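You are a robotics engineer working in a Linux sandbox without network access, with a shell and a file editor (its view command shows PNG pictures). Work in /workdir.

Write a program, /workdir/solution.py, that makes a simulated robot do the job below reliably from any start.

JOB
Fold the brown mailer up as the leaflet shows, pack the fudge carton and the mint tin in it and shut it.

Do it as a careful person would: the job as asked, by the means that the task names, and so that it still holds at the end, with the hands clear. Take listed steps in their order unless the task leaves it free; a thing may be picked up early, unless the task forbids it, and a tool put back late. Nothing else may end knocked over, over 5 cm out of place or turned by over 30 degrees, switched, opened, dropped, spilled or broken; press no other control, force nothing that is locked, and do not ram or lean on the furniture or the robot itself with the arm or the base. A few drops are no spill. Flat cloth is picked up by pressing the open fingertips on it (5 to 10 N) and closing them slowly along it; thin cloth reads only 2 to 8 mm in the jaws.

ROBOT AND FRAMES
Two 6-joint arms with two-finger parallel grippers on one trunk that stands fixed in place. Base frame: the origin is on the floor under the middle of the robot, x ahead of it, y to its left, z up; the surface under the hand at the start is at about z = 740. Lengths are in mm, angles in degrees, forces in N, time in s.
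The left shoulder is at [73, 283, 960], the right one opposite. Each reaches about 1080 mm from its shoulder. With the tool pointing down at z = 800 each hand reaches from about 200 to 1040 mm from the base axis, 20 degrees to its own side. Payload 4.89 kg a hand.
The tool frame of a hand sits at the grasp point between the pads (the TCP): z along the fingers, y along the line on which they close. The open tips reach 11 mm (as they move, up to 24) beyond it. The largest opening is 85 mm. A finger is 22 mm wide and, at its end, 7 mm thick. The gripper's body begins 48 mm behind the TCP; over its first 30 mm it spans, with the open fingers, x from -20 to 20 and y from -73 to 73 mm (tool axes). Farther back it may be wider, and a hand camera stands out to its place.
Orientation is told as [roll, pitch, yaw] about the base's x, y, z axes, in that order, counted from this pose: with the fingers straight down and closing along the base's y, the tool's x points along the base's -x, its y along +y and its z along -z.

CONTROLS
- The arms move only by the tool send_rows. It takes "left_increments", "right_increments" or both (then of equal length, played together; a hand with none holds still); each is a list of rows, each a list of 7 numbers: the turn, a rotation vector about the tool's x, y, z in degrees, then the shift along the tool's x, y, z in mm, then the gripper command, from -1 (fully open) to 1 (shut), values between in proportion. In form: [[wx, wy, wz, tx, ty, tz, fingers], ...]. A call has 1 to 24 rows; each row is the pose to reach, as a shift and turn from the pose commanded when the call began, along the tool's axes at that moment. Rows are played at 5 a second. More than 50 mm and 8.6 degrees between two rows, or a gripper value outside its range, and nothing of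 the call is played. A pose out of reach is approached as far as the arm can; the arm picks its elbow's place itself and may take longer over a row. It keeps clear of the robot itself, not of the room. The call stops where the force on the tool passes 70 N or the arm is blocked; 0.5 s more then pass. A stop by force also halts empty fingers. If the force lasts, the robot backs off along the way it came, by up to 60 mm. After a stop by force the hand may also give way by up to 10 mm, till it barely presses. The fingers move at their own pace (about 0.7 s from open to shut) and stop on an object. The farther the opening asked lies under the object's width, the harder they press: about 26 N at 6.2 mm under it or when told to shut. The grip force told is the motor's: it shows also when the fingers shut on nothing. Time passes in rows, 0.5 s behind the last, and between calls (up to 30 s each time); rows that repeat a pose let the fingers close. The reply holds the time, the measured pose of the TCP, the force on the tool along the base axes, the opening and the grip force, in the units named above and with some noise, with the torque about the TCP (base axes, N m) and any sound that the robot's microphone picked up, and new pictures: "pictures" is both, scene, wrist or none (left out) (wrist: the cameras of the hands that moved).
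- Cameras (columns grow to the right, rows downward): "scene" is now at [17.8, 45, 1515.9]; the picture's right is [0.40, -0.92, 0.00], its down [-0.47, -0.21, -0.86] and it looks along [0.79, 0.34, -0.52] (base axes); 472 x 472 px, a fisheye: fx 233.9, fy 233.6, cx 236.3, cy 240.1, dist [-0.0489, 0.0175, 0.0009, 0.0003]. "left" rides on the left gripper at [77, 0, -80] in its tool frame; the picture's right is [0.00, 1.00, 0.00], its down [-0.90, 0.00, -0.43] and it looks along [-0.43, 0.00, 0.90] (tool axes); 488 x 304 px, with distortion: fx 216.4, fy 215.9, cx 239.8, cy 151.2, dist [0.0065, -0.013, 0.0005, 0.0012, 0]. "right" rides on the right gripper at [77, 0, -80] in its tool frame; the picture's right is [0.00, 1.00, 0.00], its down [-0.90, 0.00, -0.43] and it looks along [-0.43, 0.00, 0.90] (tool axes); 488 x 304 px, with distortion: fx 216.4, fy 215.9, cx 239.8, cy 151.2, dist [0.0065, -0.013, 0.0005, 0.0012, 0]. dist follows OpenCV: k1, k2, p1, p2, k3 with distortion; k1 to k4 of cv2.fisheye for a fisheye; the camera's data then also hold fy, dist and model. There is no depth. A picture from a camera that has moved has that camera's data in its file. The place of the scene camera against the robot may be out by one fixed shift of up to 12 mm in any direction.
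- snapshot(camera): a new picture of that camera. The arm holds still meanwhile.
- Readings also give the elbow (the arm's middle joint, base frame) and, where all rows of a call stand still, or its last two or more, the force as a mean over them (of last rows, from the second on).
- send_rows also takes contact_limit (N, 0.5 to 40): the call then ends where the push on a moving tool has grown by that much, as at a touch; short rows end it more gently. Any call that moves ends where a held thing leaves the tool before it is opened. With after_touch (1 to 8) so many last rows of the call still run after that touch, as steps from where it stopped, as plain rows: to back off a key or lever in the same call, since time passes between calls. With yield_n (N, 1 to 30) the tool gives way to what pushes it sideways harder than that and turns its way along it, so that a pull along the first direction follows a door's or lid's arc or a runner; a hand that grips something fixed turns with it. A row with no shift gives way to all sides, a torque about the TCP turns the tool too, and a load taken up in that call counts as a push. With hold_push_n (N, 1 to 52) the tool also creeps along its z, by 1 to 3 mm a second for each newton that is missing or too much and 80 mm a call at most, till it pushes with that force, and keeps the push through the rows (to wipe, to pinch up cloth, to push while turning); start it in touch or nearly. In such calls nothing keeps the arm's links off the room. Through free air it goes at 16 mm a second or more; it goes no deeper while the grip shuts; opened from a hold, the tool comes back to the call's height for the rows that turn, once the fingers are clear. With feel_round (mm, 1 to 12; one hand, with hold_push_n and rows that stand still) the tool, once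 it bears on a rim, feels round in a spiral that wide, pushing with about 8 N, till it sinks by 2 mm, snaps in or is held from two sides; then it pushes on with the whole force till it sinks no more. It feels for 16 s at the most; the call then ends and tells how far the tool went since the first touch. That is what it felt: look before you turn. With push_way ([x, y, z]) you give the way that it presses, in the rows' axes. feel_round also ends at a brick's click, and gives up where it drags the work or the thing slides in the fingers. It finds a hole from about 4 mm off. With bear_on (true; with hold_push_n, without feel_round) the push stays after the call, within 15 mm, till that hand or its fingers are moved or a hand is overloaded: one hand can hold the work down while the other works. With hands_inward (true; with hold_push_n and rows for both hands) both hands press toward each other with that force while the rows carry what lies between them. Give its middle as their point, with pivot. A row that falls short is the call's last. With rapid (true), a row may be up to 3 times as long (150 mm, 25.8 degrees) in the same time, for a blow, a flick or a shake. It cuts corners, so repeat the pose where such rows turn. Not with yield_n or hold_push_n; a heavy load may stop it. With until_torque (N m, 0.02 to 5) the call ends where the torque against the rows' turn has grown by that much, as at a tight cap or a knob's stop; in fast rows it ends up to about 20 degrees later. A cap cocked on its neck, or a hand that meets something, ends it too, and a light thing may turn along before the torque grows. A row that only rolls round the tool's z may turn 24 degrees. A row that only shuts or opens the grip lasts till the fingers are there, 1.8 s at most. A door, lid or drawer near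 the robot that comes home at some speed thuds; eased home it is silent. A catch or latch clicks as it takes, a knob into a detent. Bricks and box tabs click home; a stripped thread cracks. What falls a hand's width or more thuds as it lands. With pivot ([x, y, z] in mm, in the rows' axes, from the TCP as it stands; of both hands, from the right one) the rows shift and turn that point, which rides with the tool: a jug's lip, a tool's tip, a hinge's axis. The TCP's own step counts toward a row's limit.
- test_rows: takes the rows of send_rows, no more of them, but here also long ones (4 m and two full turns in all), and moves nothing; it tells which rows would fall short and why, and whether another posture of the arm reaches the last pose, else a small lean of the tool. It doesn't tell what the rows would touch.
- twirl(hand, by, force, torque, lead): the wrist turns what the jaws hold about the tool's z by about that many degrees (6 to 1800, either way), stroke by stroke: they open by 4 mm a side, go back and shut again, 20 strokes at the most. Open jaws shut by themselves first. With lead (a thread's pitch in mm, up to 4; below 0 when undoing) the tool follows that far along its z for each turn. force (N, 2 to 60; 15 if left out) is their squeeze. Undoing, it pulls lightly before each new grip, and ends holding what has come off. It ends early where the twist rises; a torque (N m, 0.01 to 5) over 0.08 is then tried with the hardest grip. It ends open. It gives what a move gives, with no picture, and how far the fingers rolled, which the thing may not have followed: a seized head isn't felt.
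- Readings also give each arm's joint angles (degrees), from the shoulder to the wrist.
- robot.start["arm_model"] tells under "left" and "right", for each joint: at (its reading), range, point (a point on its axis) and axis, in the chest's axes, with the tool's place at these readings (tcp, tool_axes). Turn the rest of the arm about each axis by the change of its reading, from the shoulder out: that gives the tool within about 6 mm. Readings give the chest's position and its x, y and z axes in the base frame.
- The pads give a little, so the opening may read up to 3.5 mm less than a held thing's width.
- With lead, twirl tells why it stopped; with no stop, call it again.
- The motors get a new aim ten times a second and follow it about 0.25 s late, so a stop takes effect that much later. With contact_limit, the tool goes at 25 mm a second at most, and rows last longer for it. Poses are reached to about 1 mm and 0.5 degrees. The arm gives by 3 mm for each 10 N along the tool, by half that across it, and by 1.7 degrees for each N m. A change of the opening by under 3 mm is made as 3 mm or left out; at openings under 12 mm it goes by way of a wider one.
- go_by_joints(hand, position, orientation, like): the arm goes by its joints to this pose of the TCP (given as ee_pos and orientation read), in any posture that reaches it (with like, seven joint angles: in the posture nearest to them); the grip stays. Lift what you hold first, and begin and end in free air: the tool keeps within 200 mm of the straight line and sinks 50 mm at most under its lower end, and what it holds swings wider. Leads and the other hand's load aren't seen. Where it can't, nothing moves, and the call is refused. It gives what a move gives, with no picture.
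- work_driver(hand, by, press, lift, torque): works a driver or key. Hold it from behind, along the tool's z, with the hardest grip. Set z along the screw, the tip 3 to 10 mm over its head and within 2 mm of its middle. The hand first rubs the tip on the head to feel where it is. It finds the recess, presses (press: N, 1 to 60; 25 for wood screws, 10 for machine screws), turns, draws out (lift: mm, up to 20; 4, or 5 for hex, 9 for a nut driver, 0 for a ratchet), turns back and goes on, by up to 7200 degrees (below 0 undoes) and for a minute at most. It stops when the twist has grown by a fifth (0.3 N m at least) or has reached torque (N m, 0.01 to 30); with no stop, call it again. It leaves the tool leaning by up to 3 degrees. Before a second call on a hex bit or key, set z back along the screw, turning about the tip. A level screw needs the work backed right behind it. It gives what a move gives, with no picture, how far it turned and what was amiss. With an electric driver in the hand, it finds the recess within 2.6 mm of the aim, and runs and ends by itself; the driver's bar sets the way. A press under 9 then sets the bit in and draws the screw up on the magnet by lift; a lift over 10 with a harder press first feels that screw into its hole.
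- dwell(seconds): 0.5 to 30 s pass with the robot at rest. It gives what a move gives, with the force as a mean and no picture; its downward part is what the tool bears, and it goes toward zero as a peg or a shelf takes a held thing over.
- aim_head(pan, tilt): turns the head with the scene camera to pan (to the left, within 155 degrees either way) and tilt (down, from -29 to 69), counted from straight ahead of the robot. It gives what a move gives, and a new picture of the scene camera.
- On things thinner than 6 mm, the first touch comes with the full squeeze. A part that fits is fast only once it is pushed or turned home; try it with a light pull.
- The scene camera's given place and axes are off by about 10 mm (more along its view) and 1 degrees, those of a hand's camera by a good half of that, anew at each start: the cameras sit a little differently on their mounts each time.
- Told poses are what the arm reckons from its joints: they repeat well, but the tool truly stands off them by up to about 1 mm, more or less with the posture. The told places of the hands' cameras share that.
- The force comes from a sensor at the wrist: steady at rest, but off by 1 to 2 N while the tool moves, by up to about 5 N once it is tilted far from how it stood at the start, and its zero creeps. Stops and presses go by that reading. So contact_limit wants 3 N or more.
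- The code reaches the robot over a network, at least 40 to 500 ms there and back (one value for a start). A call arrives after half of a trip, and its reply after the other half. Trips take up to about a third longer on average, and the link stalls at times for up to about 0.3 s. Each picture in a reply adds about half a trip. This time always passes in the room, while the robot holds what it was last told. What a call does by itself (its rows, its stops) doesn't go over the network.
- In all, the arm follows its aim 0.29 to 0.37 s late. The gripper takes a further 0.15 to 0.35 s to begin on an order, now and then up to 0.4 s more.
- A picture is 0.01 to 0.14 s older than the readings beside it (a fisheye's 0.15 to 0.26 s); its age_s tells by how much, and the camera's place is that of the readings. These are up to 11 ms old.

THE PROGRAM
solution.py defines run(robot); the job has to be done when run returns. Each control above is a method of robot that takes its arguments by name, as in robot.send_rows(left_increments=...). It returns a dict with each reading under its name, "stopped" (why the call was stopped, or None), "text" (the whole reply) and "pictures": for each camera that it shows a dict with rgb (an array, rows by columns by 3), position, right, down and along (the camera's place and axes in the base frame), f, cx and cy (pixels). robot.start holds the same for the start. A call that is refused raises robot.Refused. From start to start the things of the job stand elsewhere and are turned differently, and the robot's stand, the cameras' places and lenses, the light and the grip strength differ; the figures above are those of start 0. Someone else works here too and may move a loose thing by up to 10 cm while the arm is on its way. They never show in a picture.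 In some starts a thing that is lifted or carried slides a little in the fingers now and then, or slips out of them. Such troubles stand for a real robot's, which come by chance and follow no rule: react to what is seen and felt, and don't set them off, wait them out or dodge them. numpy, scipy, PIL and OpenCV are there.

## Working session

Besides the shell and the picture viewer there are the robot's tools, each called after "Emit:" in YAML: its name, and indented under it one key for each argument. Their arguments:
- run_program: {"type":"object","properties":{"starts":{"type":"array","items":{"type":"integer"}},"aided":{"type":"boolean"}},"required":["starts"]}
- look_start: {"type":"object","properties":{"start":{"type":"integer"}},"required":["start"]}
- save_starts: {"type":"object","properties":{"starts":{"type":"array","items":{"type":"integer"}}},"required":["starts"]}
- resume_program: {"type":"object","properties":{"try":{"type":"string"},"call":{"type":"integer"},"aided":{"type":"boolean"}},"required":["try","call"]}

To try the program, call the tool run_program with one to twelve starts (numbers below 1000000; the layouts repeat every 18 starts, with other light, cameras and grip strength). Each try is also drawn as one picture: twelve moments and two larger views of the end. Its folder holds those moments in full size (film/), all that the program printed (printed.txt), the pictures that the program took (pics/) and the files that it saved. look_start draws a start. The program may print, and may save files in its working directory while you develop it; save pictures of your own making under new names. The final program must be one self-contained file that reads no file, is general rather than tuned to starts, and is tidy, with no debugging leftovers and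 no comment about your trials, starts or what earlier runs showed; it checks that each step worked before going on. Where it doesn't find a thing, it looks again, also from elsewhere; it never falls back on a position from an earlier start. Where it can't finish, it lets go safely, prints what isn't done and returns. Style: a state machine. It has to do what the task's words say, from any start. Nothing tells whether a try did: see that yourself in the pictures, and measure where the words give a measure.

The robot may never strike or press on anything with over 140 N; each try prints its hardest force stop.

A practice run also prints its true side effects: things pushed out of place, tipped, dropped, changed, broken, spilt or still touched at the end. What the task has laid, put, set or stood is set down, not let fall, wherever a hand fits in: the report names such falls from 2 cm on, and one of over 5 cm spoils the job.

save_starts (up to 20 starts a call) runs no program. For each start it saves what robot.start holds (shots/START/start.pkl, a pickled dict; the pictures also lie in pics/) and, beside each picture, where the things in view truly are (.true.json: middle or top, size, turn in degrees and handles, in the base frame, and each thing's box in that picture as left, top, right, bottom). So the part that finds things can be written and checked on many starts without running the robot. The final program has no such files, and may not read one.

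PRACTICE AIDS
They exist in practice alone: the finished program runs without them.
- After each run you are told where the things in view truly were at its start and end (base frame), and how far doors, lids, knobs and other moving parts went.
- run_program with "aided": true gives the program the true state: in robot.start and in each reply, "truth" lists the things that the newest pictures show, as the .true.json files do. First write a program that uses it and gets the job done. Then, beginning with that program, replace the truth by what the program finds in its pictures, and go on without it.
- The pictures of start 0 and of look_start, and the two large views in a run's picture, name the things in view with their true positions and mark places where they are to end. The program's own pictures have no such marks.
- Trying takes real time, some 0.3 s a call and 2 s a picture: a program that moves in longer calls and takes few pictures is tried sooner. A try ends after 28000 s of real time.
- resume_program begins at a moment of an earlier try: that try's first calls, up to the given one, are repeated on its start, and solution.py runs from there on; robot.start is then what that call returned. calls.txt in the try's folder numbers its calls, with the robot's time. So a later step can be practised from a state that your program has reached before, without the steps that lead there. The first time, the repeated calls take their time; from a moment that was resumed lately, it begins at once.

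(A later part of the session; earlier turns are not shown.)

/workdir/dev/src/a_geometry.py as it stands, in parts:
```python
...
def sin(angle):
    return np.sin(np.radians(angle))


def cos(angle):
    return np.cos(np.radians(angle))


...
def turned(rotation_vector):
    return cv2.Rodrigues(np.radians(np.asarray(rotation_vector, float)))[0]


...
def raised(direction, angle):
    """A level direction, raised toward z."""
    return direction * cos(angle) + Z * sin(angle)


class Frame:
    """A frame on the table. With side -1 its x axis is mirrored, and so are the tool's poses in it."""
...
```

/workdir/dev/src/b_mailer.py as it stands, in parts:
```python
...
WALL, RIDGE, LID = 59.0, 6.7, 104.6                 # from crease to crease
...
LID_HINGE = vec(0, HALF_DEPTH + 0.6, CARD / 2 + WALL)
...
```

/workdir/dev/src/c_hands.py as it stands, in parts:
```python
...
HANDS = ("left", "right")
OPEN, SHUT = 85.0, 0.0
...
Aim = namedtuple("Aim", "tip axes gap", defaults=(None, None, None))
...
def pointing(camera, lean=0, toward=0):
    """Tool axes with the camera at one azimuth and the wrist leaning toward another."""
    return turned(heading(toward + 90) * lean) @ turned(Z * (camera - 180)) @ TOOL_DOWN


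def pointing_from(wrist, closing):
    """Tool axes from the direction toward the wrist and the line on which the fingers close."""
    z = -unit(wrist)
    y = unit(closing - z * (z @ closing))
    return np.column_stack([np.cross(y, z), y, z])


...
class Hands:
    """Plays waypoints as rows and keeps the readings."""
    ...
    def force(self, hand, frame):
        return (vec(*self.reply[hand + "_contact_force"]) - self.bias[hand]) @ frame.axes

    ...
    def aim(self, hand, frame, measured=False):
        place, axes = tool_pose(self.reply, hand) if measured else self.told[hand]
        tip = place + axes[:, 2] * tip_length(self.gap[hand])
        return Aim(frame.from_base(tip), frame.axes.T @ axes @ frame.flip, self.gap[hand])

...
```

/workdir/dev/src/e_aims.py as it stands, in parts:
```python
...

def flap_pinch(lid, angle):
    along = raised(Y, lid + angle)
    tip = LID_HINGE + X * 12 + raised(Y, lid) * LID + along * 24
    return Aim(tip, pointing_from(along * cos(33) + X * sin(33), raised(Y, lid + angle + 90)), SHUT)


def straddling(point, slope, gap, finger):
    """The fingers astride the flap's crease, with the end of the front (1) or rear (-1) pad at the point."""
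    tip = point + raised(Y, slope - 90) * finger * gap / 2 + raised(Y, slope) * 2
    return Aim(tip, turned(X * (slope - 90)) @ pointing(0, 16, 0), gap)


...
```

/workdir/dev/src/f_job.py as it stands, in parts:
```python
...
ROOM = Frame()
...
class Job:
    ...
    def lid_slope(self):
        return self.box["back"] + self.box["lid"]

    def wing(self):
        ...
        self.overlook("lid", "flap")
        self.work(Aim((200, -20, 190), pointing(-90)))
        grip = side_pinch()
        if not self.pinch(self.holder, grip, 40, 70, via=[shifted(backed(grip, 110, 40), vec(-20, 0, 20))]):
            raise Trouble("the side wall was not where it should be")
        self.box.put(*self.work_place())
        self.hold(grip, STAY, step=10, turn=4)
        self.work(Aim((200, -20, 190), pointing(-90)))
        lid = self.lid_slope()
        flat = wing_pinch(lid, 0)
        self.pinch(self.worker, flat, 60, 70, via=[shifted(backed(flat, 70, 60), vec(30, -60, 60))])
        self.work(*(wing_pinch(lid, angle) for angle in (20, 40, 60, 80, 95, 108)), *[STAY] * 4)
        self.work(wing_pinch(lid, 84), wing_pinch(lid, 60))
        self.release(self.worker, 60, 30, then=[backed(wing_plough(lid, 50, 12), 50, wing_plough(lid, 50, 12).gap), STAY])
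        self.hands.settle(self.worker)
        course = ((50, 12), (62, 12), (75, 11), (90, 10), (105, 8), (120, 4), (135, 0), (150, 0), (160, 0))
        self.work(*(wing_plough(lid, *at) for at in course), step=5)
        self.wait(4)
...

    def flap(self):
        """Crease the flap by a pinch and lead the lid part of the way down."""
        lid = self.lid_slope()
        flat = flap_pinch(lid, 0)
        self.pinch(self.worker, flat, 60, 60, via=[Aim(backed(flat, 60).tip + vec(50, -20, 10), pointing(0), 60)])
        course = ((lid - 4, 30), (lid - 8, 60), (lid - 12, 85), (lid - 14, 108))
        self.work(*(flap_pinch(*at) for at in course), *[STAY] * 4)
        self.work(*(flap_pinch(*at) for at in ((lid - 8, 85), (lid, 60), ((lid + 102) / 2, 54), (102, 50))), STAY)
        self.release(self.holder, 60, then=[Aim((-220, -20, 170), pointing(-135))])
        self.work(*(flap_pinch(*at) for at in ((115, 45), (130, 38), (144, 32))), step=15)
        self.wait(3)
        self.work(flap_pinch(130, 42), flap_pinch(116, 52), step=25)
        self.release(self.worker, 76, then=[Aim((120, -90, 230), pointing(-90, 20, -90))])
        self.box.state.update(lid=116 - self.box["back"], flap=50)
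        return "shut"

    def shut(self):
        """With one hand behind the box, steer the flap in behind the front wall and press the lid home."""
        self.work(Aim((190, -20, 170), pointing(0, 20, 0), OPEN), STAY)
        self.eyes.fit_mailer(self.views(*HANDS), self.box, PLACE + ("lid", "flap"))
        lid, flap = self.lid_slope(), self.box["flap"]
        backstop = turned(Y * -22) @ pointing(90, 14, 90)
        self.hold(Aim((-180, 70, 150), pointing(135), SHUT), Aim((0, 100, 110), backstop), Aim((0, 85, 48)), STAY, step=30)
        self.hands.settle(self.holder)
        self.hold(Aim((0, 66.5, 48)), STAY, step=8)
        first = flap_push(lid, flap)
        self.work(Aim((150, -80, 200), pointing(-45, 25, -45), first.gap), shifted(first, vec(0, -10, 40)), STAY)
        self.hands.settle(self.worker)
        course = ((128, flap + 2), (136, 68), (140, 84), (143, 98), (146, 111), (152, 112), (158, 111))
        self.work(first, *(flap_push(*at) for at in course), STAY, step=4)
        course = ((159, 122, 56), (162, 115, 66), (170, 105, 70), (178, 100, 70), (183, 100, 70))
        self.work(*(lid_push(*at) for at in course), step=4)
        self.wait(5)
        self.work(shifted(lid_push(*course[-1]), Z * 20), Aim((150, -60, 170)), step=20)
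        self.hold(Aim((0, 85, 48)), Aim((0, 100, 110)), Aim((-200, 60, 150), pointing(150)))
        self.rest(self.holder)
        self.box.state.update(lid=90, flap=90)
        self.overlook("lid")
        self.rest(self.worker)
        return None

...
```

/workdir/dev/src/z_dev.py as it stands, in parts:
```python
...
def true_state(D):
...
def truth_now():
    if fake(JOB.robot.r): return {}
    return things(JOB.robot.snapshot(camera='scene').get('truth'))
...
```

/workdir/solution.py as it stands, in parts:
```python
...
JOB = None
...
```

```bash
cd /workdir/dev; python3 - <<'E'
p='src/e_aims.py'; s=open(p).read()
a=s.index("def flap_pinch"); b=s.index("def straddling")
s=s[:a]+'''def flap_pinch(lid, angle, slant):
    """A hand that slants to its side reaches farther."""
    along = raised(Y, lid + angle)
    tip = LID_HINGE + X * (30 - slant / 2) + raised(Y, lid) * LID + along * 24
    return Aim(tip, pointing_from(along * cos(slant) + X * sin(slant), raised(Y, lid + angle + 90)), SHUT)


'''+s[b:]
open(p,'w').write(s)
p='src/f_job.py'; s=open(p).read()
a=s.index("    def flap(self):"); b=s.index("    def shut(self):")
t=s[a:b].replace("flap_pinch(","grip(").replace('''        lid = self.lid_slope()
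''','''        def grip(lid, angle):
            return flap_pinch(lid, angle, np.interp(self.box["x"], (600, 720), (0, 35)))

        lid = self.lid_slope()
''')
s=s[:a]+t+s[b:]
s=s.replace("backstop = turned(Y * -22) @ pointing(90, 14, 90)","backstop = turned(Y * -20) @ pointing(102, 14, 90)")
open(p,'w').write(s)
E
./bd; E=(523 578 563 588 623 523 563 468 438 433 473 588 443 473 548 598 633 508); time (for s in 16 9; do python3 off2.py $s ${E[$s]} > /tmp/o$s.txt & done; wait); for s in 16 9; do grep -B1 -E "CHECK|worst" /tmp/o$s.txt | cut -c1-150; done
```

```text
END call 298 t 684.7000000000002
worst (np.float64(8.169927324393711), 'Rlink-RI+8', 123) t 685
END call 285 t 654.4000000000004
worst (np.float64(8.169927324393713), 'Rlink-RI+8', 116) t 654
real	0m58.050s
user	1m52.094s
sys	0m0.077s
```

Emit:
run_program:
  starts: [16,9,2,15]
  aided: true

```text
start 16: the program ran to its end; ended at 875 s after 364 calls; force stops 0; side effects: none; picture: runs/042_start16/film.png
truly, at the start (base frame, mm): brown mailer middle [734.0, 10.0, 741.0], turned -54.0 degrees; fudge carton middle [1009.0, 293.0, 749.0], turned 40.0 degrees; brown mailer inside top [737.0, 13.0, 743.0], turned -54.0 degrees; mint tin middle [951.0, -318.0, 749.0], turned -25.0 degrees; brown mailer left inner wall middle [625.0, 158.0, 741.0], turned to 0.0 degrees (shut 90.0, open 0.0); brown mailer left back ear middle [736.0, 147.0, 741.0], turned to 0.0 degrees (shut 90.0, open 0.0); brown mailer left wall top middle [645.0, 132.0, 741.0], turned to 0.0 degrees (shut 90.0, open 0.0); brown mailer left lid wing middle [809.0, 188.0, 741.0], turned to 0.0 degrees (shut 90.0, open 0.0); brown mailer left outer wall middle [664.0, 105.0, 741.0], turned to -0.0 degrees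 (shut 90.0, open 0.0); brown mailer right front ear middle [732.0, -126.0, 741.0], turned to -0.0 degrees (shut 90.0, open 0.0); brown mailer front wall middle [667.0, -39.0, 741.0], turned to 0.0 degrees (shut 90.0, open 0.0); brown mailer left front ear middle [603.0, 49.0, 741.0], turned to -0.0 degrees (shut 90.0, open 0.0); brown mailer back wall middle [801.0, 60.0, 741.0], turned to -0.0 degrees (shut 90.0, open 0.0); brown mailer lid middle [867.0, 108.0, 741.0], turned to -0.0 degrees (shut 90.0, open 0.0); brown mailer right outer wall middle [804.0, -85.0, 741.0], turned to -0.0 degrees (shut 90.0, open 0.0); brown mailer right wall top middle [823.0, -111.0, 741.0], turned to 0.0 degrees (shut 90.0, open 0.0)
truly, at the end (base frame, mm): brown mailer middle [735.0, -1.0, 741.0], turned -89.0 degrees; fudge carton middle [768.0, -1.0, 752.0], turned -89.0 degrees; brown mailer inside top [739.0, -1.0, 743.0], turned -89.0 degrees; mint tin middle [718.0, -2.0, 752.0], turned -90.0 degrees
truly, parts that move: brown mailer left inner wall turns from 90 (shut) to 0 (open) degrees: 0 at the start, 0 to 119 on the way, 93.9 at the end; brown mailer left back ear turns from 90 (shut) to 0 (open) degrees: 0 at the start, -13.4 to 164.1 on the way, 89.5 at the end; brown mailer left wall top turns from 90 (shut) to 0 (open) degrees: 0 at the start, 0 to 88.5 on the way, 85.4 at the end; brown mailer left lid wing turns from 90 (shut) to 0 (open) degrees: 0 at the start, 0 to 161.1 on the way, 93.4 at the end; brown mailer left outer wall turns from 90 (shut) to 0 (open) degrees: -0 at the start, -0 to 90.5 on the way, 89.5 at the end; brown mailer right front ear turns from 90 (shut) to 0 (open) degrees: -0 at the start, -0 to 155.7 on the way, 89.5 at the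 end; brown mailer front wall turns from 90 (shut) to 0 (open) degrees: 0 at the start, 0 to 124.1 on the way, 89.2 at the end; brown mailer left front ear turns from 90 (shut) to 0 (open) degrees: -0 at the start, -0 to 156.4 on the way, 89.5 at the end
89 ba=78 LFE=91 li=-5 LBE=96
== outer_wall -1 call 162 t=384
  T[175] look d[0. 1.] 0.0 t0 fr=87 RFE=91 RO=49 RI=14 RR=44 RBE=89 ba=78 LI=18 LFE=91 li=-5
== inner_wall -1 call 175 t=421
   [189]  heard: click, click
  T[194] look d[0. 0.] 0.0 t2 fr=90 RFE=91 RO=49 RI=14 RBE=89 RR=44 li=-5 ba=88 LFE=90 LI=92 LR=87
  T[200] look d[ 0. -1.] 0.1 t2 LR=87 li=-5 RI=14 RFE=91 RBE=89
== inner_wall +1 call 200 t=483
   [211]  heard: click, click
  T[216] look d[1. 3.] 0.5 t2 LR=87 li=-5
== pack_carton +1 call 217 t=530
  T[221] look d[ 0. -2.] 0.0 t0 li=-5 LR=87 ba=89
  item[223] fudge carton [1009.0, 293.0, 749.0] 40.0 0 moved [0. 0.]
== pack_carton -1 call 228 t=550
  T[232] look d[0. 0.] -0.5 t0 li=-5 LR=87 ba=90
  item[234] fudge carton [835.0, 293.0, 749.0] 40.0 0 moved [2.1 0. ]
  item[236] fudge carton [835.0, 293.0, 749.0] 40.0 0 moved [0. 0.]
== push_carton -1 call 244 t=581
  T[247] look d[0. 5.] 0.0 t0 li=-6 LR=87 ba=89 f[ 1.  1. 12.] 0
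  item[248] fudge carton [739.0, -5.0, 752.0] -90.0 0 moved [ 1.3 -0.6]
  T[259] look d[0. 1.] -0.6 t0 li=-6 LR=87 ba=89 f[ 0.7 34.  12. ] -0
  item[260] fudge carton [777.0, -5.0, 752.0] -91.0 0 moved [ 3.  -0.7]
== pack_tin -1 call 261 t=611
  T[265] look d[0. 0.] 0.0 t0 li=-6 ba=89 LR=87 f[ 0.3 33.  12. ] 0
  item[267] mint tin [951.0, -318.0, 749.0] -25.0 0 moved [0. 0.]
== pack_tin +1 call 272 t=630
  T[276] look d[0. 0.] 0.0 t0 li=-6 ba=89 LR=87 f[ 0.3 33.  12. ] 0
  item[278] mint tin [833.0, -318.0, 749.0] -25.0 0 moved [0.7 0. ]
  item[280] mint tin [833.0, -318.0, 749.0] -25.0 0 moved [0. 0.]
  T[291] look d[0. 0.] 0.0 t0 li=-6 ba=89 LR=87 f[ 0.3 33.  12. ] 0 m[  1.3 -17.   12. ] 0
  item[292] mint tin [727.0, -5.0, 752.0] -91.0 0 moved [ 1.5 -0.8]
== wing -1 call 293 t=668
  T[296] look d[0. 0.] 0.0 t0 li=-6 LR=87 ba=89 f[ 0.3 33.  12. ] 0 m[  1.3 -17.   12. ] 0
  T[313] look d[-0.  1.] 0.0 t0 ba=90 li=-4 LR=87 f[ 1. 33. 12.] 0 m[  1. -16.  12.] -1
== wing +1 call 315 t=732
  T[318] look d[0. 1.] 0.0 t0 li=-4 LW=94 ba=90 LR=87 f[ 1. 33. 12.] 0 m[  1. -16.  12.] -1
  T[335] look d[ 1. -0.] 0.0 t0 LR=87 LI=94 LW=93 ba=90 li=-5 f[ 2. 33. 12.] 0 m[  2. -17.  12.] -1
== flap +1 call 335 t=788
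== shut +1 call 345 t=823
  T[349] look d[1. 5.] 0.0 t0 RW=92 LW=93 LR=85 fl=52 li=25 LI=94 ba=91 f[ 2. 36. 12.] 0 m[  2. -14.  12.] -1
  T[362] look d[-0. -3.] 0.6 t0 RW=92 ba=91 LR=85 LW=93 LI=94 f[ 0. 30. 12.] 1 m[  1. -20.  12.] 0
END call 363 t 874.1
  T[364] end d[0. 0.] 0.4 t0 f[ 0.3 33.  12. ] 0 m[  0.8 -17.   12. ] -1

start 9: the program ran to its end; ended at 774 s after 325 calls; force stops 0; side effects: gran mailer flap is still touched; picture: runs/042_start9/film.png
truly, at the start (base frame, mm): brown mailer middle [673.0, -46.0, 741.0], turned 109.0 degrees; fudge carton middle [621.0, 363.0, 749.0], turned 117.0 degrees; brown mailer inside top [669.0, -47.0, 743.0], turned 109.0 degrees; mint tin middle [639.0, -426.0, 749.0], turned -175.0 degrees; brown mailer left lid wing middle [547.0, -193.0, 741.0], turned to 0.0 degrees (shut 90.0, open 0.0); brown mailer tuck flap middle [442.0, -124.0, 741.0], turned to -0.0 degrees (shut 90.0, open 0.0); brown mailer left back ear middle [630.0, -175.0, 741.0], turned to 0.0 degrees (shut 90.0, open 0.0); brown mailer lid middle [516.0, -99.0, 741.0], turned to -0.0 degrees (shut 90.0, open 0.0); brown mailer back wall middle [593.0, -73.0, 741.0], turned to -0.0 degrees (shut 90.0, open 0.0); brown mailer right inner wall middle [614.0, 127.0, 741.0], turned to 0.0 degrees (shut 90.0, open 0.0); brown mailer right wall top middle [624.0, 97.0, 741.0], turned to 0.0 degrees (shut 90.0, open 0.0); brown mailer left outer wall middle [711.0, -158.0, 741.0], turned to -0.0 degrees (shut 90.0, open 0.0); brown mailer left wall top middle [721.0, -189.0, 741.0], turned to 0.0 degrees (shut 90.0, open 0.0); brown mailer left inner wall middle [732.0, -219.0, 741.0], turned to 0.0 degrees (shut 90.0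, open 0.0); brown mailer right back ear middle [560.0, 30.0, 741.0], turned to 0.0 degrees (shut 90.0, open 0.0); brown mailer right outer wall middle [635.0, 66.0, 741.0], turned to -0.0 degrees (shut 90.0, open 0.0)
truly, at the end (base frame, mm): brown mailer middle [616.0, 1.0, 741.0], turned -90.0 degrees; fudge carton middle [647.0, 2.0, 752.0], turned 91.0 degrees; brown mailer inside top [620.0, 1.0, 743.0], turned -90.0 degrees; mint tin middle [596.0, 0.0, 752.0], turned 90.0 degrees; brown mailer tuck flap middle [577.0, 1.0, 881.0], turned to 52.5 degrees (shut 90.0, open 0.0); brown mailer right lid wing middle [619.0, -74.0, 828.0], turned to 95.2 degrees (shut 90.0, open 0.0); brown mailer lid middle [636.0, 2.0, 841.0], turned to 37.7 degrees (shut 90.0, open 0.0); brown mailer front wall middle [562.0, 1.0, 771.0], turned to 89.9 degrees (shut 90.0, open 0.0); brown mailer right wall top middle [617.0, -84.0, 801.0], turned to 87.1 degrees (shut 90.0, open 0.0); brown mailer right front ear middle [586.0, -84.0, 770.0], turned to 89.5 degrees (shut 90.0, open 0.0); brown mailer right inner wall middle [617.0, -80.0, 772.0], turned to 92.2 degrees (shut 90.0, open 0.0); brown mailer left lid wing middle [618.0, 77.0, 828.0], turned to 93.2 degrees (shut 90.0, open 0.0); brown mailer right outer wall middle [617.0, -87.0, 771.0], turned to 89.5 degrees (shut 90.0, open 0.0); brown mailer left wall top middle [615.0, 87.0, 800.0], turned to 91.0 degrees (shut 90.0, open 0.0); brown mailer back wall middle [669.0, 2.0, 771.0], turned to 91.3 degrees (shut 90.0, open 0.0); brown mailer left inner wall middle [615.0, 83.0, 771.0], turned to 88.3 degrees (shut 90.0, open 0.0)
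truly, parts that move: brown mailer left lid wing turns from 90 (shut) to 0 (open) degrees: 0 at the start, 0 to 160.5 on the way, 93.2 at the end; brown mailer tuck flap turns from 90 (shut) to 0 (open) degrees: -0 at the start, -0.8 to 105.4 on the way, 52.5 at the end; brown mailer left back ear turns from 90 (shut) to 0 (open) degrees: 0 at the start, -14.2 to 167.7 on the way, 89.5 at the end; brown mailer lid turns from 90 (shut) to 0 (open) degrees: -0 at the start, -17.9 to 46.8 on the way, 37.7 at the end; brown mailer back wall turns from 90 (shut) to 0 (open) degrees: -0 at the start, -0 to 142.9 on the way, 91.3 at the end; brown mailer right inner wall turns from 90 (shut) to 0 (open) degrees: 0 at the start, 0 to 119.7 on the way, 92.2 at the end; brown mailer right wall top turns from 90 (shut) to 0 (open) degrees: 0 at the start, -0.1 to 89.9 on the way, 87.1 at the end; brown mailer left outer wall turns from 90 (shut) to 0 (open) degrees: -0 at the start, -0 to 90.5 on the way, 89.5 at the end

  T[156] look d[-1.  0.] 0.0 t1 fr=87 LFE=91 LO=50 LI=20 LR=39 LBE=89 ba=80 RFE=91 li=-6 RBE=95
== outer_wall +1 call 156 t=362
  T[169] look d[0. 0.] 0.0 t1 fr=87 LFE=91 LO=50 LI=20 LR=39 LBE=89 ba=78 RI=16 RFE=91 li=-6
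== inner_wall +1 call 169 t=400
   [183]  heard: click, click
  T[188] look d[-1.  0.] 0.0 t1 fr=89 LFE=91 LO=50 LI=20 LBE=89 LR=39 ba=88 li=-6 RFE=90 RI=91
  T[194] look d[0. 0.] 0.0 t1 li=-6 LI=20 LFE=91
== inner_wall -1 call 194 t=463
   [202]  heard: click, click
  T[207] look d[-1. -0.] 0.0 t2 li=-6 LI=87
== pack_carton -1 call 208 t=506
  T[212] look d[ 0. -1.] 0.0 t0 li=-6 LI=87 ba=89
  item[214] fudge carton [621.0, 363.0, 749.0] 117.0 0 moved [0. 0.]
  item[216] fudge carton [621.0, 363.0, 749.0] 117.0 0 moved [0. 0.]
== push_carton -1 call 223 t=535
  T[226] look d[-0.  5.] 0.0 t0 li=-7 LI=87 ba=89 f[-1.  1. 12.] 1
  item[227] fudge carton [619.0, 4.0, 752.0] 91.0 0 moved [0.8 0.6]
  T[238] look d[0. 0.] 0.0 t0 li=-7 LI=87 ba=89 f[-1. 32. 12.] 0
  item[239] fudge carton [655.0, 4.0, 752.0] 90.0 0 moved [1. 1.]
== pack_tin -1 call 240 t=566
  T[244] look d[0. 0.] 0.0 t0 li=-7 ba=89 f[-1. 32. 12.] 0
  item[246] mint tin [639.0, -426.0, 749.0] -175.0 0 moved [0. 0.]
  item[248] mint tin [639.0, -426.0, 749.0] -175.0 0 moved [0. 0.]
== pack_tin +1 call 253 t=590
  T[257] look d[0. 0.] 0.0 t0 li=-7 ba=89 f[-1. 32. 12.] 0
  item[259] mint tin [634.0, -383.0, 749.0] 170.0 0 moved [  8.  -37.5]
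  item[261] mint tin [581.0, -432.0, 749.0] 167.0 0 moved [-53. -49.]
  T[272] look d[0. 0.] 0.0 t0 li=-7 ba=89 f[-1. 32. 12.] 0 m[ -0. -19.  12.] 0
  item[273] mint tin [604.0, 3.0, 752.0] 90.0 0 moved [0. 0.]
== wing -1 call 274 t=628
  T[277] look d[0. 0.] 0.0 t0 li=-7 LI=87 ba=89 f[-1. 32. 12.] 0 m[ -0. -19.  12.] 0
  T[294] look d[1. 0.] 0.0 t0 ba=90 li=-6 LI=87 LW=93 f[-1. 31. 12.] 0 m[ -0. -19.  12.] 0
== wing +1 call 296 t=693
  T[299] look d[-1.  0.] 0.0 t0 li=-6 RR=87 LW=93 ba=90 LI=87 f[-1. 31. 12.] 0 m[ -0. -19.  12.] 0
  T[316] look d[-1.  0.] 0.0 t0 LW=93 ba=90 li=-6 RR=87 RW=95 f[-1. 31. 12.] 0 m[ -0. -19.  12.] 0
== flap +1 call 316 t=749
   [322] stopped in row 6 (right hand): the arm was blocked (forearm on something outside); the com
Not done: the step 'flap' and those after it (stopped in row 6 (right hand): the arm was blocked (forearm on something outside); the commanded pose is now the measured one).
END call 324 t 773.8
  T[325] end d[-1. -2.] 0.5 t0 fl=52 RW=95 li=38 RR=87 LW=93 ba=91 f[-2. 29. 12.] 1 m[ -0. -22.  12.] 0

start 2: the program ran to its end; ended at 26 s after 13 calls; force stops 1, the hardest at 70 N; side effects: none; picture: runs/042_start2/film.png
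truly, at the start (base frame, mm): brown mailer middle [709.0, -18.0, 741.0], turned 43.0 degrees; fudge carton middle [732.0, 358.0, 749.0], turned 117.0 degrees; brown mailer inside top [706.0, -15.0, 743.0], turned 43.0 degrees; mint tin middle [936.0, -340.0, 749.0], turned 154.0 degrees; brown mailer tuck flap middle [545.0, 161.0, 741.0], turned to -0.0 degrees (shut 90.0, open 0.0); brown mailer right lid wing middle [670.0, 171.0, 741.0], turned to 0.0 degrees (shut 90.0, open 0.0); brown mailer lid middle [597.0, 104.0, 741.0], turned to -0.0 degrees (shut 90.0, open 0.0); brown mailer right back ear middle [734.0, 116.0, 741.0], turned to 0.0 degrees (shut 90.0, open 0.0); brown mailer back wall middle [653.0, 43.0, 741.0], turned to -0.0 degrees (shut 90.0, open 0.0); brown mailer left lid wing middle [524.0, 37.0, 741.0], turned to 0.0 degrees (shut 90.0, open 0.0); brown mailer right outer wall middle [796.0, 61.0, 741.0], turned to -0.0 degrees (shut 90.0, open 0.0); brown mailer right inner wall middle [844.0, 105.0, 741.0], turned to 0.0 degrees (shut 90.0, open 0.0); brown mailer left back ear middle [574.0, -31.0, 741.0], turned to 0.0 degrees (shut 90.0, open 0.0); brown mailer left outer wall middle [622.0, -98.0, 741.0], turned to -0.0 degrees (shut 90.0, open 0.0); brown mailer right front ear middle [845.0, -5.0, 741.0], turned to -0.0 degrees (shut 90.0, open 0.0)
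truly, at the end (base frame, mm): brown mailer middle [694.0, -48.0, 742.0], turned 10.0 degrees; fudge carton middle [732.0, 358.0, 749.0], turned 117.0 degrees; brown mailer inside top [694.0, -44.0, 743.0], turned 10.0 degrees; mint tin middle [936.0, -340.0, 749.0], turned 154.0 degrees; brown mailer right lid wing middle [762.0, 133.0, 742.0], turned to 0.0 degrees (shut 90.0, open 0.0); brown mailer front wall middle [709.0, -130.0, 742.0], turned to -0.0 degrees (shut 90.0, open 0.0); brown mailer left front ear middle [602.0, -148.0, 742.0], turned to 0.0 degrees (shut 90.0, open 0.0); brown mailer right back ear middle [787.0, 52.0, 742.0], turned to 0.0 degrees (shut 90.0, open 0.0); brown mailer left outer wall middle [578.0, -69.0, 742.0], turned to 0.0 degrees (shut 90.0, open 0.0); brown mailer lid middle [665.0, 115.0, 742.0], turned to -0.0 degrees (shut 90.0, open 0.0); brown mailer left wall top middle [546.0, -75.0, 742.0], turned to -0.0 degrees (shut 90.0, open 0.0); brown mailer tuck flap middle [651.0, 192.0, 742.0], turned to 0.0 degrees (shut 90.0, open 0.0); brown mailer right front ear middle [816.0, -109.0, 742.0], turned to 0.0 degrees (shut 90.0, open 0.0); brown mailer back wall middle [679.0, 35.0, 742.0], turned to 0.0 degrees (shut 90.0, open 0.0); brown mailer left inner wall middle [514.0, -81.0, 742.0], turned to -0.0 degrees (shut 90.0, open 0.0); brown mailer right wall top middle [843.0, -21.0, 742.0], turned to 0.0 degrees (shut 90.0, open 0.0)
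truly, parts that move: brown mailer tuck flap turns from 90 (shut) to 0 (open) degrees: -0 at the start, -0 to -0 on the way, 0 at the end; brown mailer right lid wing turns from 90 (shut) to 0 (open) degrees: 0 at the start, 0 to 0 on the way, 0 at the end; brown mailer lid turns from 90 (shut) to 0 (open) degrees: -0 at the start, -0 to -0 on the way, -0 at the end; brown mailer right back ear turns from 90 (shut) to 0 (open) degrees: 0 at the start, 0 to 0 on the way, 0 at the end; brown mailer back wall turns from 90 (shut) to 0 (open) degrees: -0 at the start, -0 to -0 on the way, 0 at the end; brown mailer left lid wing turns from 90 (shut) to 0 (open) degrees: 0 at the start, 0 to 0 on the way, 0 at the end; brown mailer right outer wall turns from 90 (shut) to 0 (open) degrees: -0 at the start, -0 to -0 on the way, 0 at the end; brown mailer right inner wall turns from 90 (shut) to 0 (open) degrees: 0 at the start, 0 to 0 on the way, 0 at the end
== survey +1 call 0 t=0
== clear_table +1 call 2 t=4
== line_up +1 call 2 t=4
  T[6] look d[0. 0.] -0.4 t0
== drag -1 call 6 t=8
   [10] stopped in row 18 (left hand): the force on the tool passed its limit at 70 N (the reading
Not done: the step 'drag' and those after it (stopped in row 18 (left hand): the force on the tool passed its limit at 70 N (the readings are from after the stop); the commanded pose is now the measured one).
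END call 12 t 25.7
  T[13] end d[ 31.3 -11.9] -32.2 t0

start 15: the program ran to its end; ended at 920 s after 369 calls; force stops 0; side effects: none; picture: runs/042_start15/film.png
truly, at the start (base frame, mm): brown mailer middle [879.0, 77.0, 741.0], turned 45.0 degrees; fudge carton middle [953.0, 312.0, 749.0], turned 136.0 degrees; brown mailer inside top [876.0, 80.0, 743.0], turned 45.0 degrees; mint tin middle [807.0, -152.0, 749.0], turned -21.0 degrees; brown mailer tuck flap middle [708.0, 251.0, 741.0], turned to -0.0 degrees (shut 90.0, open 0.0); brown mailer left lid wing middle [692.0, 126.0, 741.0], turned to 0.0 degrees (shut 90.0, open 0.0); brown mailer lid middle [763.0, 195.0, 741.0], turned to -0.0 degrees (shut 90.0, open 0.0); brown mailer right lid wing middle [832.0, 265.0, 741.0], turned to 0.0 degrees (shut 90.0, open 0.0); brown mailer left inner wall middle [748.0, -51.0, 741.0], turned to 0.0 degrees (shut 90.0, open 0.0); brown mailer left wall top middle [771.0, -28.0, 741.0], turned to 0.0 degrees (shut 90.0, open 0.0); brown mailer back wall middle [820.0, 137.0, 741.0], turned to -0.0 degrees (shut 90.0, open 0.0); brown mailer left back ear middle [744.0, 60.0, 741.0], turned to 0.0 degrees (shut 90.0, open 0.0); brown mailer left outer wall middle [795.0, -5.0, 741.0], turned to -0.0 degrees (shut 90.0, open 0.0)
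truly, at the end (base frame, mm): brown mailer middle [699.0, -2.0, 741.0], turned -90.0 degrees; mint tin middle [680.0, -1.0, 752.0], turned -91.0 degrees
truly, parts that move: brown mailer tuck flap turns from 90 (shut) to 0 (open) degrees: -0 at the start, -0.6 to 109.5 on the way, 88.1 at the end; brown mailer left lid wing turns from 90 (shut) to 0 (open) degrees: 0 at the start, 0 to 160.4 on the way, 92.2 at the end; brown mailer lid turns from 90 (shut) to 0 (open) degrees: -0 at the start, -15.9 to 91.4 on the way, 91.4 at the end; brown mailer right lid wing turns from 90 (shut) to 0 (open) degrees: 0 at the start, -0.4 to 161.1 on the way, 94.2 at the end; brown mailer left inner wall turns from 90 (shut) to 0 (open) degrees: 0 at the start, 0 to 121 on the way, 93.4 at the end; brown mailer left wall top turns from 90 (shut) to 0 (open) degrees: 0 at the start, 0 to 89 on the way, 85.9 at the end; brown mailer back wall turns from 90 (shut) to 0 (open) degrees: -0 at the start, -0 to 141.7 on the way, 91.1 at the end; brown mailer left back ear turns from 90 (shut) to 0 (open) degrees: 0 at the start, -11.5 to 164.4 on the way, 89.5 at the end
90 LBE=96 ba=68 li=-4
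== ears +1 call 146 t=324
  T[159] look d[0. 0.] 0.0 t1 fr=87 LFE=90 LBE=96 ba=68 RFE=93 li=-4 RBE=98
== straighten +1 call 159 t=366
  T[166] look d[0. 0.] 0.0 t1 fr=87 LFE=90 LBE=96 ba=80 RFE=93 li=-4 RBE=90
== outer_wall +1 call 166 t=383
  T[179] look d[0. 1.] 0.0 t1 fr=87 LFE=90 LBE=96 ba=80 RI=16 RFE=93 li=-4
  T[185] look d[-0.  1.] 0.0 t1 fr=88 RFE=93 RO=49 RI=16 RR=44 RBE=88 ba=79 LFE=90 li=-4 LBE=96
== outer_wall -1 call 185 t=433
  T[198] look d[-0.  1.] 0.0 t1 fr=87 RFE=93 RO=49 RI=16 RR=43 RBE=88 ba=77 LFE=90 LI=17 li=-4
== inner_wall -1 call 198 t=472
   [213]  heard: click, click
  T[218] look d[0. 0.] 0.0 t2 fr=90 RFE=93 RO=48 RBE=88 RI=16 RR=43 li=-4 ba=88 LFE=90 LI=92
  T[224] look d[-1.  0.] 0.0 t2 li=-4 RI=16 RFE=93 RBE=88
== inner_wall +1 call 224 t=538
   [238]  heard: click, click
  T[243] look d[0. 0.] 0.0 t2 li=-4
== pack_carton +1 call 244 t=596
  T[248] look d[ 0. -1.] 0.0 t0 li=-4 ba=89
  item[250] fudge carton [768.0, 426.0, 749.0] -180.0 0 moved [0. 0.]
  item[252] fudge carton [768.0, 426.0, 749.0] -180.0 0 moved [0. 0.]
== push_carton -1 call 260 t=630
  T[263] look d[-1.  7.] 0.0 t0 li=-5 ba=89 f[-1.  1. 12.] -1
  item[264] fudge carton [702.0, 1.0, 752.0] 89.0 0 moved [1.2 0.4]
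  T[275] look d[-0.  1.] -0.5 t0 li=-5 ba=89 f[ 0. 28. 12.] -1
  item[276] fudge carton [736.0, -1.0, 752.0] 89.0 0 moved [-3. -0.]
== pack_tin -1 call 277 t=662
  T[281] look d[0. 0.] 0.0 t0 li=-5 ba=89 f[-0.2 27.  12. ] -0
  item[283] mint tin [769.0, -374.0, 749.0] 0.0 0 moved [0. 0.]
  item[285] mint tin [769.0, -374.0, 749.0] 0.0 0 moved [0. 0.]
  T[296] look d[0. 0.] 0.0 t0 li=-5 ba=89 f[-0.2 27.  12. ] -0 m[ -0.8 -20.   12. ] -0
  item[297] mint tin [689.0, 0.0, 752.0] -91.0 0 moved [-1.3  0.6]
== wing -1 call 298 t=706
  T[301] look d[0. 0.] 0.0 t0 li=-5 ba=89 f[-0.2 27.  12. ] -0 m[ -0.8 -20.   12. ] -0
  T[318] look d[1. 1.] -0.5 t0 ba=90 li=-4 f[ 0. 27. 12.] -1 m[ -1. -19.  12.] -1
== wing +1 call 320 t=773
  T[323] look d[-1.  1.] -0.5 t0 li=-4 ba=90 f[ 0. 27. 12.] -1 m[ -1. -19.  12.] -1
  T[340] look d[ 1. -1.] 0.0 t0 LR=87 LI=93 ba=90 li=-4 RW=94 f[ 1. 26. 12.] -1 m[ -0. -21.  12.] -1
== flap +1 call 340 t=831
== shut +1 call 350 t=866
  T[354] look d[1. 4.] -0.5 t0 RW=94 LR=86 fl=50 li=27 LI=93 ba=91 f[ 1. 31. 12.] -1 m[  1. -17.  12.] -1
  T[367] look d[ 1. -3.] 1.0 t0 RW=94 ba=91 LR=86 LI=93 f[-0.2 25.  12. ] -0 m[  0.2 -22.   12. ] -0
END call 368 t 919.7
  T[369] end d[0. 0.] -0.5 t0 m[ -1.2 -19.   12. ] -2
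```

View /workdir/runs/042_start2/film.png

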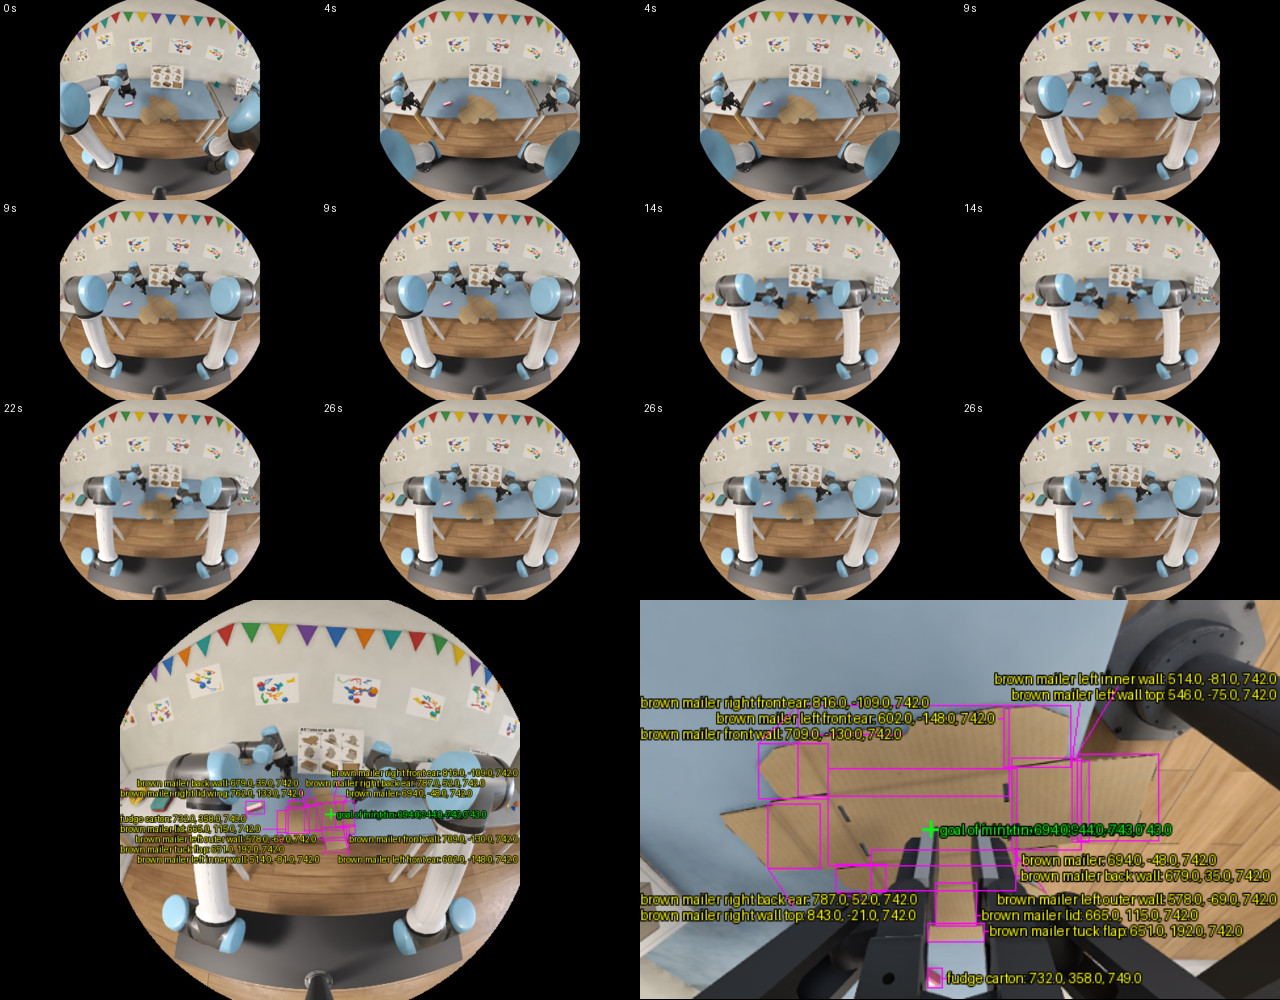

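```bash
cd /workdir; cat runs/042_start2/calls.txt | cut -c1-250; ls runs/042_start2/film runs/042_start9/film; grep -v "^  T\|item" runs/042_start15/printed.txt | head -30 | cut -c1-200;  grep "^  T\|item" runs/042_start15/printed.txt | head -24 | cut -c1-200
```

```text
1 2.4 s send_rows
2 3.7 s aim_head
3 8.1 s send_rows
4 8.4 s snapshot
5 8.8 s snapshot
6 9.2 s snapshot
7 11.2 s send_rows
8 12.7 s send_rows
9 14.2 s send_rows
10 18.7 s send_rows
11 22.2 s send_rows
12 25.7 s send_rows
13 26.0 s snapshot
runs/042_start2/film:
00_0s.png
01_4s.png
02_4s.png
03_9s.png
04_9s.png
05_9s.png
06_14s.png
07_14s.png
08_22s.png
09_26s.png
10_26s.png
11_26s.png

runs/042_start9/film:
00_0s.png
01_46s.png
02_83s.png
03_145s.png
04_216s.png
05_314s.png
06_383s.png
07_490s.png
08_562s.png
09_633s.png
10_697s.png
11_774s.png
== survey +1 call 0 t=0
== clear_table +1 call 2 t=4
== clear_table -1 call 12 t=25
== clear_table -1 call 26 t=50
== clear_table +1 call 40 t=74
== line_up +1 call 40 t=74
== drag -1 call 44 t=79
== line_up -1 call 49 t=91
== drag -1 call 53 t=93
== line_up -1 call 58 t=104
== calibrate -1 call 62 t=106
== line_up -1 call 81 t=147
== front_wall -1 call 85 t=151
== back_wall -1 call 95 t=177
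== turn_to_front -1 call 110 t=232
== take_hold -1 call 116 t=250
== ears -1 call 127 t=271
== ears +1 call 146 t=324
== straighten +1 call 159 t=366
== outer_wall +1 call 166 t=383
== outer_wall -1 call 185 t=433
== inner_wall -1 call 198 t=472
   [213]  heard: click, click
== inner_wall +1 call 224 t=538
   [238]  heard: click, click
== pack_carton +1 call 244 t=596
== push_carton -1 call 260 t=630
== pack_tin -1 call 277 t=662
== wing -1 call 298 t=706
== wing +1 call 320 t=773
  item[4] fudge carton [953.0, 312.0, 749.0] 136.0 0 moved [0. 0.]
  item[11] fudge carton [834.0, 312.0, 749.0] 136.0 0 moved [1.5 0. ]
  item[14] fudge carton [834.0, 312.0, 749.0] 136.0 0 moved [0. 0.]
  item[16] fudge carton [834.0, 312.0, 749.0] 136.0 0 moved [0. 0.]
  item[25] fudge carton [768.0, 426.0, 749.0] -180.0 0 moved [0. 1.]
  item[28] mint tin [807.0, -152.0, 749.0] -21.0 0 moved [0. 0.]
  item[30] mint tin [807.0, -152.0, 749.0] -21.0 0 moved [0. 0.]
  item[39] mint tin [769.0, -374.0, 749.0] 0.0 0 moved [1. 1.]
  T[44] look d[-3.5  2.1] 2.8 t0
  T[53] look d[-31.6   0.4] 7.0 t0
  T[62] look d[-17.1   0.8] 8.6 t0
  T[85] look d[0. 0.] 0.0 t0
  T[121] look d[-1. -0.] 0.0 t0 li=-4 ba=72 fr=70
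  T[127] look d[1. 0.] 0.0 t0 fr=88 ba=72 li=-4
  T[140] look d[-1. -0.] 0.0 t0 fr=88 ba=68 LFE=90 li=-4 LBE=96
  T[146] look d[0. 1.] 0.0 t1 fr=87 LFE=90 LBE=96 ba=68 li=-4
  T[159] look d[0. 0.] 0.0 t1 fr=87 LFE=90 LBE=96 ba=68 RFE=93 li=-4 RBE=98
  T[166] look d[0. 0.] 0.0 t1 fr=87 LFE=90 LBE=96 ba=80 RFE=93 li=-4 RBE=90
  T[179] look d[0. 1.] 0.0 t1 fr=87 LFE=90 LBE=96 ba=80 RI=16 RFE=93 li=-4
  T[185] look d[-0.  1.] 0.0 t1 fr=88 RFE=93 RO=49 RI=16 RR=44 RBE=88 ba=79 LFE=90 li=-4 LBE=96
  T[198] look d[-0.  1.] 0.0 t1 fr=87 RFE=93 RO=49 RI=16 RR=43 RBE=88 ba=77 LFE=90 LI=17 li=-4
  T[218] look d[0. 0.] 0.0 t2 fr=90 RFE=93 RO=48 RBE=88 RI=16 RR=43 li=-4 ba=88 LFE=90 LI=92
  T[224] look d[-1.  0.] 0.0 t2 li=-4 RI=16 RFE=93 RBE=88
  T[243] look d[0. 0.] 0.0 t2 li=-4
```

```bash
cd /workdir/dev; ./bd stop=calibrate; python3 off2.py 2 563 5 6 > /tmp/o.txt; cut -c1-200 /tmp/o.txt | head -50; python3 - <<'E'
from PIL import Image
a=Image.open('/workdir/runs/042_start2/film/08_22s.png'); b=Image.open('/workdir/runs/042_start9/film/11_774s.png'); print(a.size)
w,h=a.size
im=Image.new('RGB',(1200,600)); im.paste(a.crop((w*.2,h*.2,w*.8,h*.8)).resize((600,600)),(0,0)); im.paste(b.crop((w*.2,h*.2,w*.8,h*.8)).resize((600,600)),(600,0)); im.save('/tmp/a.png')
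E
```

```text
== survey +1 call 0 t=0
== clear_table +1 call 2 t=2
== line_up +1 call 2 t=2
== drag -1 call 5 t=6
== line_up -1 call 10 t=17
END call 13 t 19.000000000000004
worst (np.float64(43.97579495517118), 'Lknuckle-table+10', 5) t 19
5 l [662. 180. 772.] [  4.  37.   0. 102. 140.  75. -86.] r [747. -96. 772.] [ 10.  48.   0.  80. 131.  75. -79.]
5 l [662. 180. 768.] [  4.  37.   0. 102. 141.  75. -86.] r [747. -96. 768.] [ 10.  48.   0.  80. 132.  75. -79.]
5 l [662. 180. 764.] [  4.  38.   0. 102. 141.  75. -86.] r [747. -96. 764.] [ 10.  49.   0.  80. 132.  75. -79.]
6 l [662. 180. 764.] [  4.  38.   0. 102. 141.  75. -86.] r [747. -96. 764.] [ 10.  49.   0.  80. 132.  75. -79.]
6 l [672. 179. 764.] [  4.  39.   0. 100. 140.  75. -86.] r [ 743. -100.  764.] [ 10.  48.   0.  82. 132.  75. -80.]
6 l [682. 178. 764.] [  4.  40.   0.  98. 139.  75. -86.] r [ 739. -105.  764.] [ 10.  48.   0.  83. 133.  75. -80.]
6 l [692. 176. 764.] [  4.  41.   0.  96. 138.  75. -86.] r [ 734. -108.  764.] [ 10.  47.   0.  84. 134.  75. -80.]
6 l [702. 175. 764.] [  4.  42.   0.  94. 137.  75. -86.] r [ 729. -112.  764.] [  9.  46.   0.  85. 134.  75. -80.]
6 l [712. 172. 764.] [  4.  43.   0.  92. 136.  75. -85.] r [ 725. -115.  764.] [  9.  46.   0.  87. 135.  75. -81.]
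6 l [722. 169. 764.] [  5.  44.   0.  90. 135.  75. -85.] r [ 720. -119.  764.] [  9.  45.   0.  88. 135.  75. -81.]
6 l [732. 166. 764.] [  5.  45.   0.  88. 134.  75. -85.] r [ 715. -121.  764.] [  9.  45.   0.  89. 136.  75. -81.]
6 l [742. 163. 764.] [  5.  46.   0.  86. 133.  75. -85.] r [ 710. -124.  764.] [  9.  44.   0.  90. 136.  75. -81.]
6 l [751. 158. 764.] [  5.  47.   0.  84. 132.  75. -84.] r [ 704. -126.  764.] [  9.  43.   0.  91. 137.  75. -81.]
6 l [761. 154. 764.] [  6.  48.   0.  82. 131.  75. -84.] r [ 699. -127.  764.] [  8.  43.   0.  92. 137.  75. -81.]
6 l [770. 149. 764.] [  6.  49.   0.  80. 130.  75. -84.] r [ 694. -129.  764.] [  8.  42.   0.  93. 138.  75. -81.]
6 l [779. 144. 764.] [  6.  50.   0.  77. 129.  75. -84.] r [ 689. -130.  764.] [  8.  42.   0.  94. 138.  75. -81.]
6 l [788. 138. 764.] [  7.  51.   0.  75. 128.  75. -83.] r [ 684. -130.  764.] [  8.  41.   0.  95. 139.  75. -81.]
6 l [796. 132. 764.] [  7.  52.   0.  73. 127.  75. -83.] r [ 679. -131.  764.] [  8.  41.   0.  96. 139.  75. -81.]
6 l [805. 126. 764.] [  7.  54.   0.  70. 126.  75. -82.] r [ 674. -131.  764.] [  8.  41.   0.  97. 140.  75. -81.]
6 l [813. 119. 764.] [  8.  55.   0.  68. 125.  75. -82.] r [ 669. -131.  764.] [  9.  40.   0.  98. 140.  75. -81.]
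6 l [813. 119. 764.] [  8.  55.   0.  68. 125.  75. -82.] r [ 669. -131.  764.] [  9.  40.   0.  98. 140.  75. -81.]
(640, 400)
```

View /tmp/a.png

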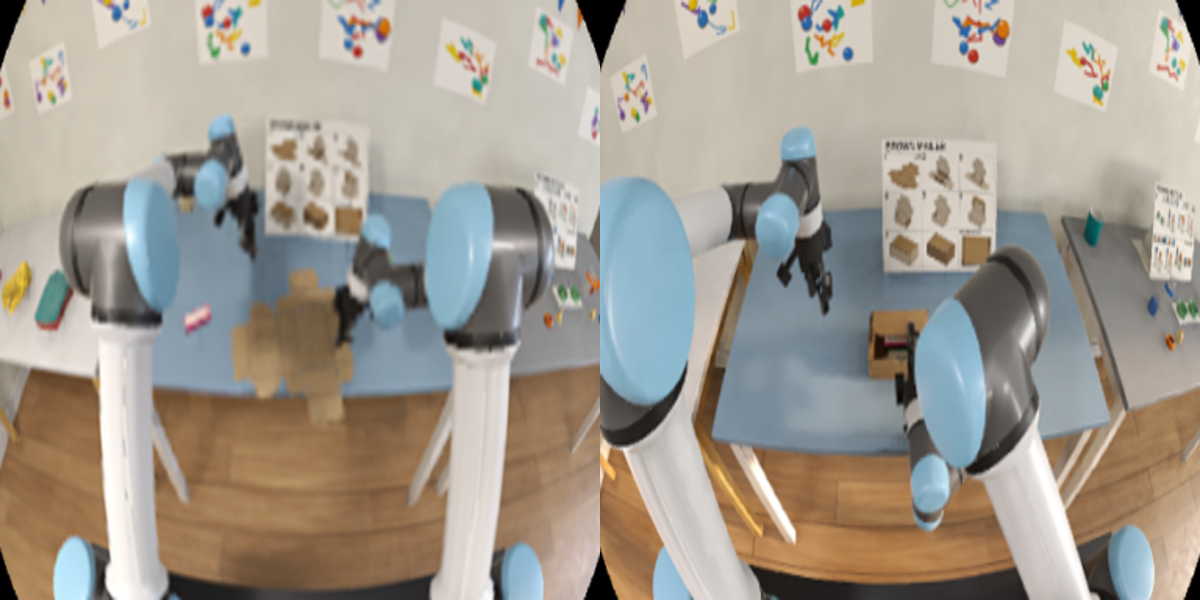

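```bash
cd /workdir/dev; cat > p_drag.py <<'E'
_move2 = Hands.move
def move2(self, frame, paths, *a, **k):
    if JOB.now == 'drag' and k.get('step') == 14:
        for i in range(len(paths['left']) - 1):
            _move2(self, frame, {h: [p[i]] for h, p in paths.items()}, *a, **k)
            S = true_state(truth_now()); f = Frame(S['x'], S['y'], S['yaw'])
            print(round(S['yaw']), *['%s%s F%s' % (h[0], self.aim(h, f, True).tip, self.force(h, ROOM)) for h in HANDS])
        return True
    return _move2(self, frame, paths, *a, **k)
Hands.move = move2
E
./bd stop=calibrate patch=p_drag.py
```

```text
(no output)
```

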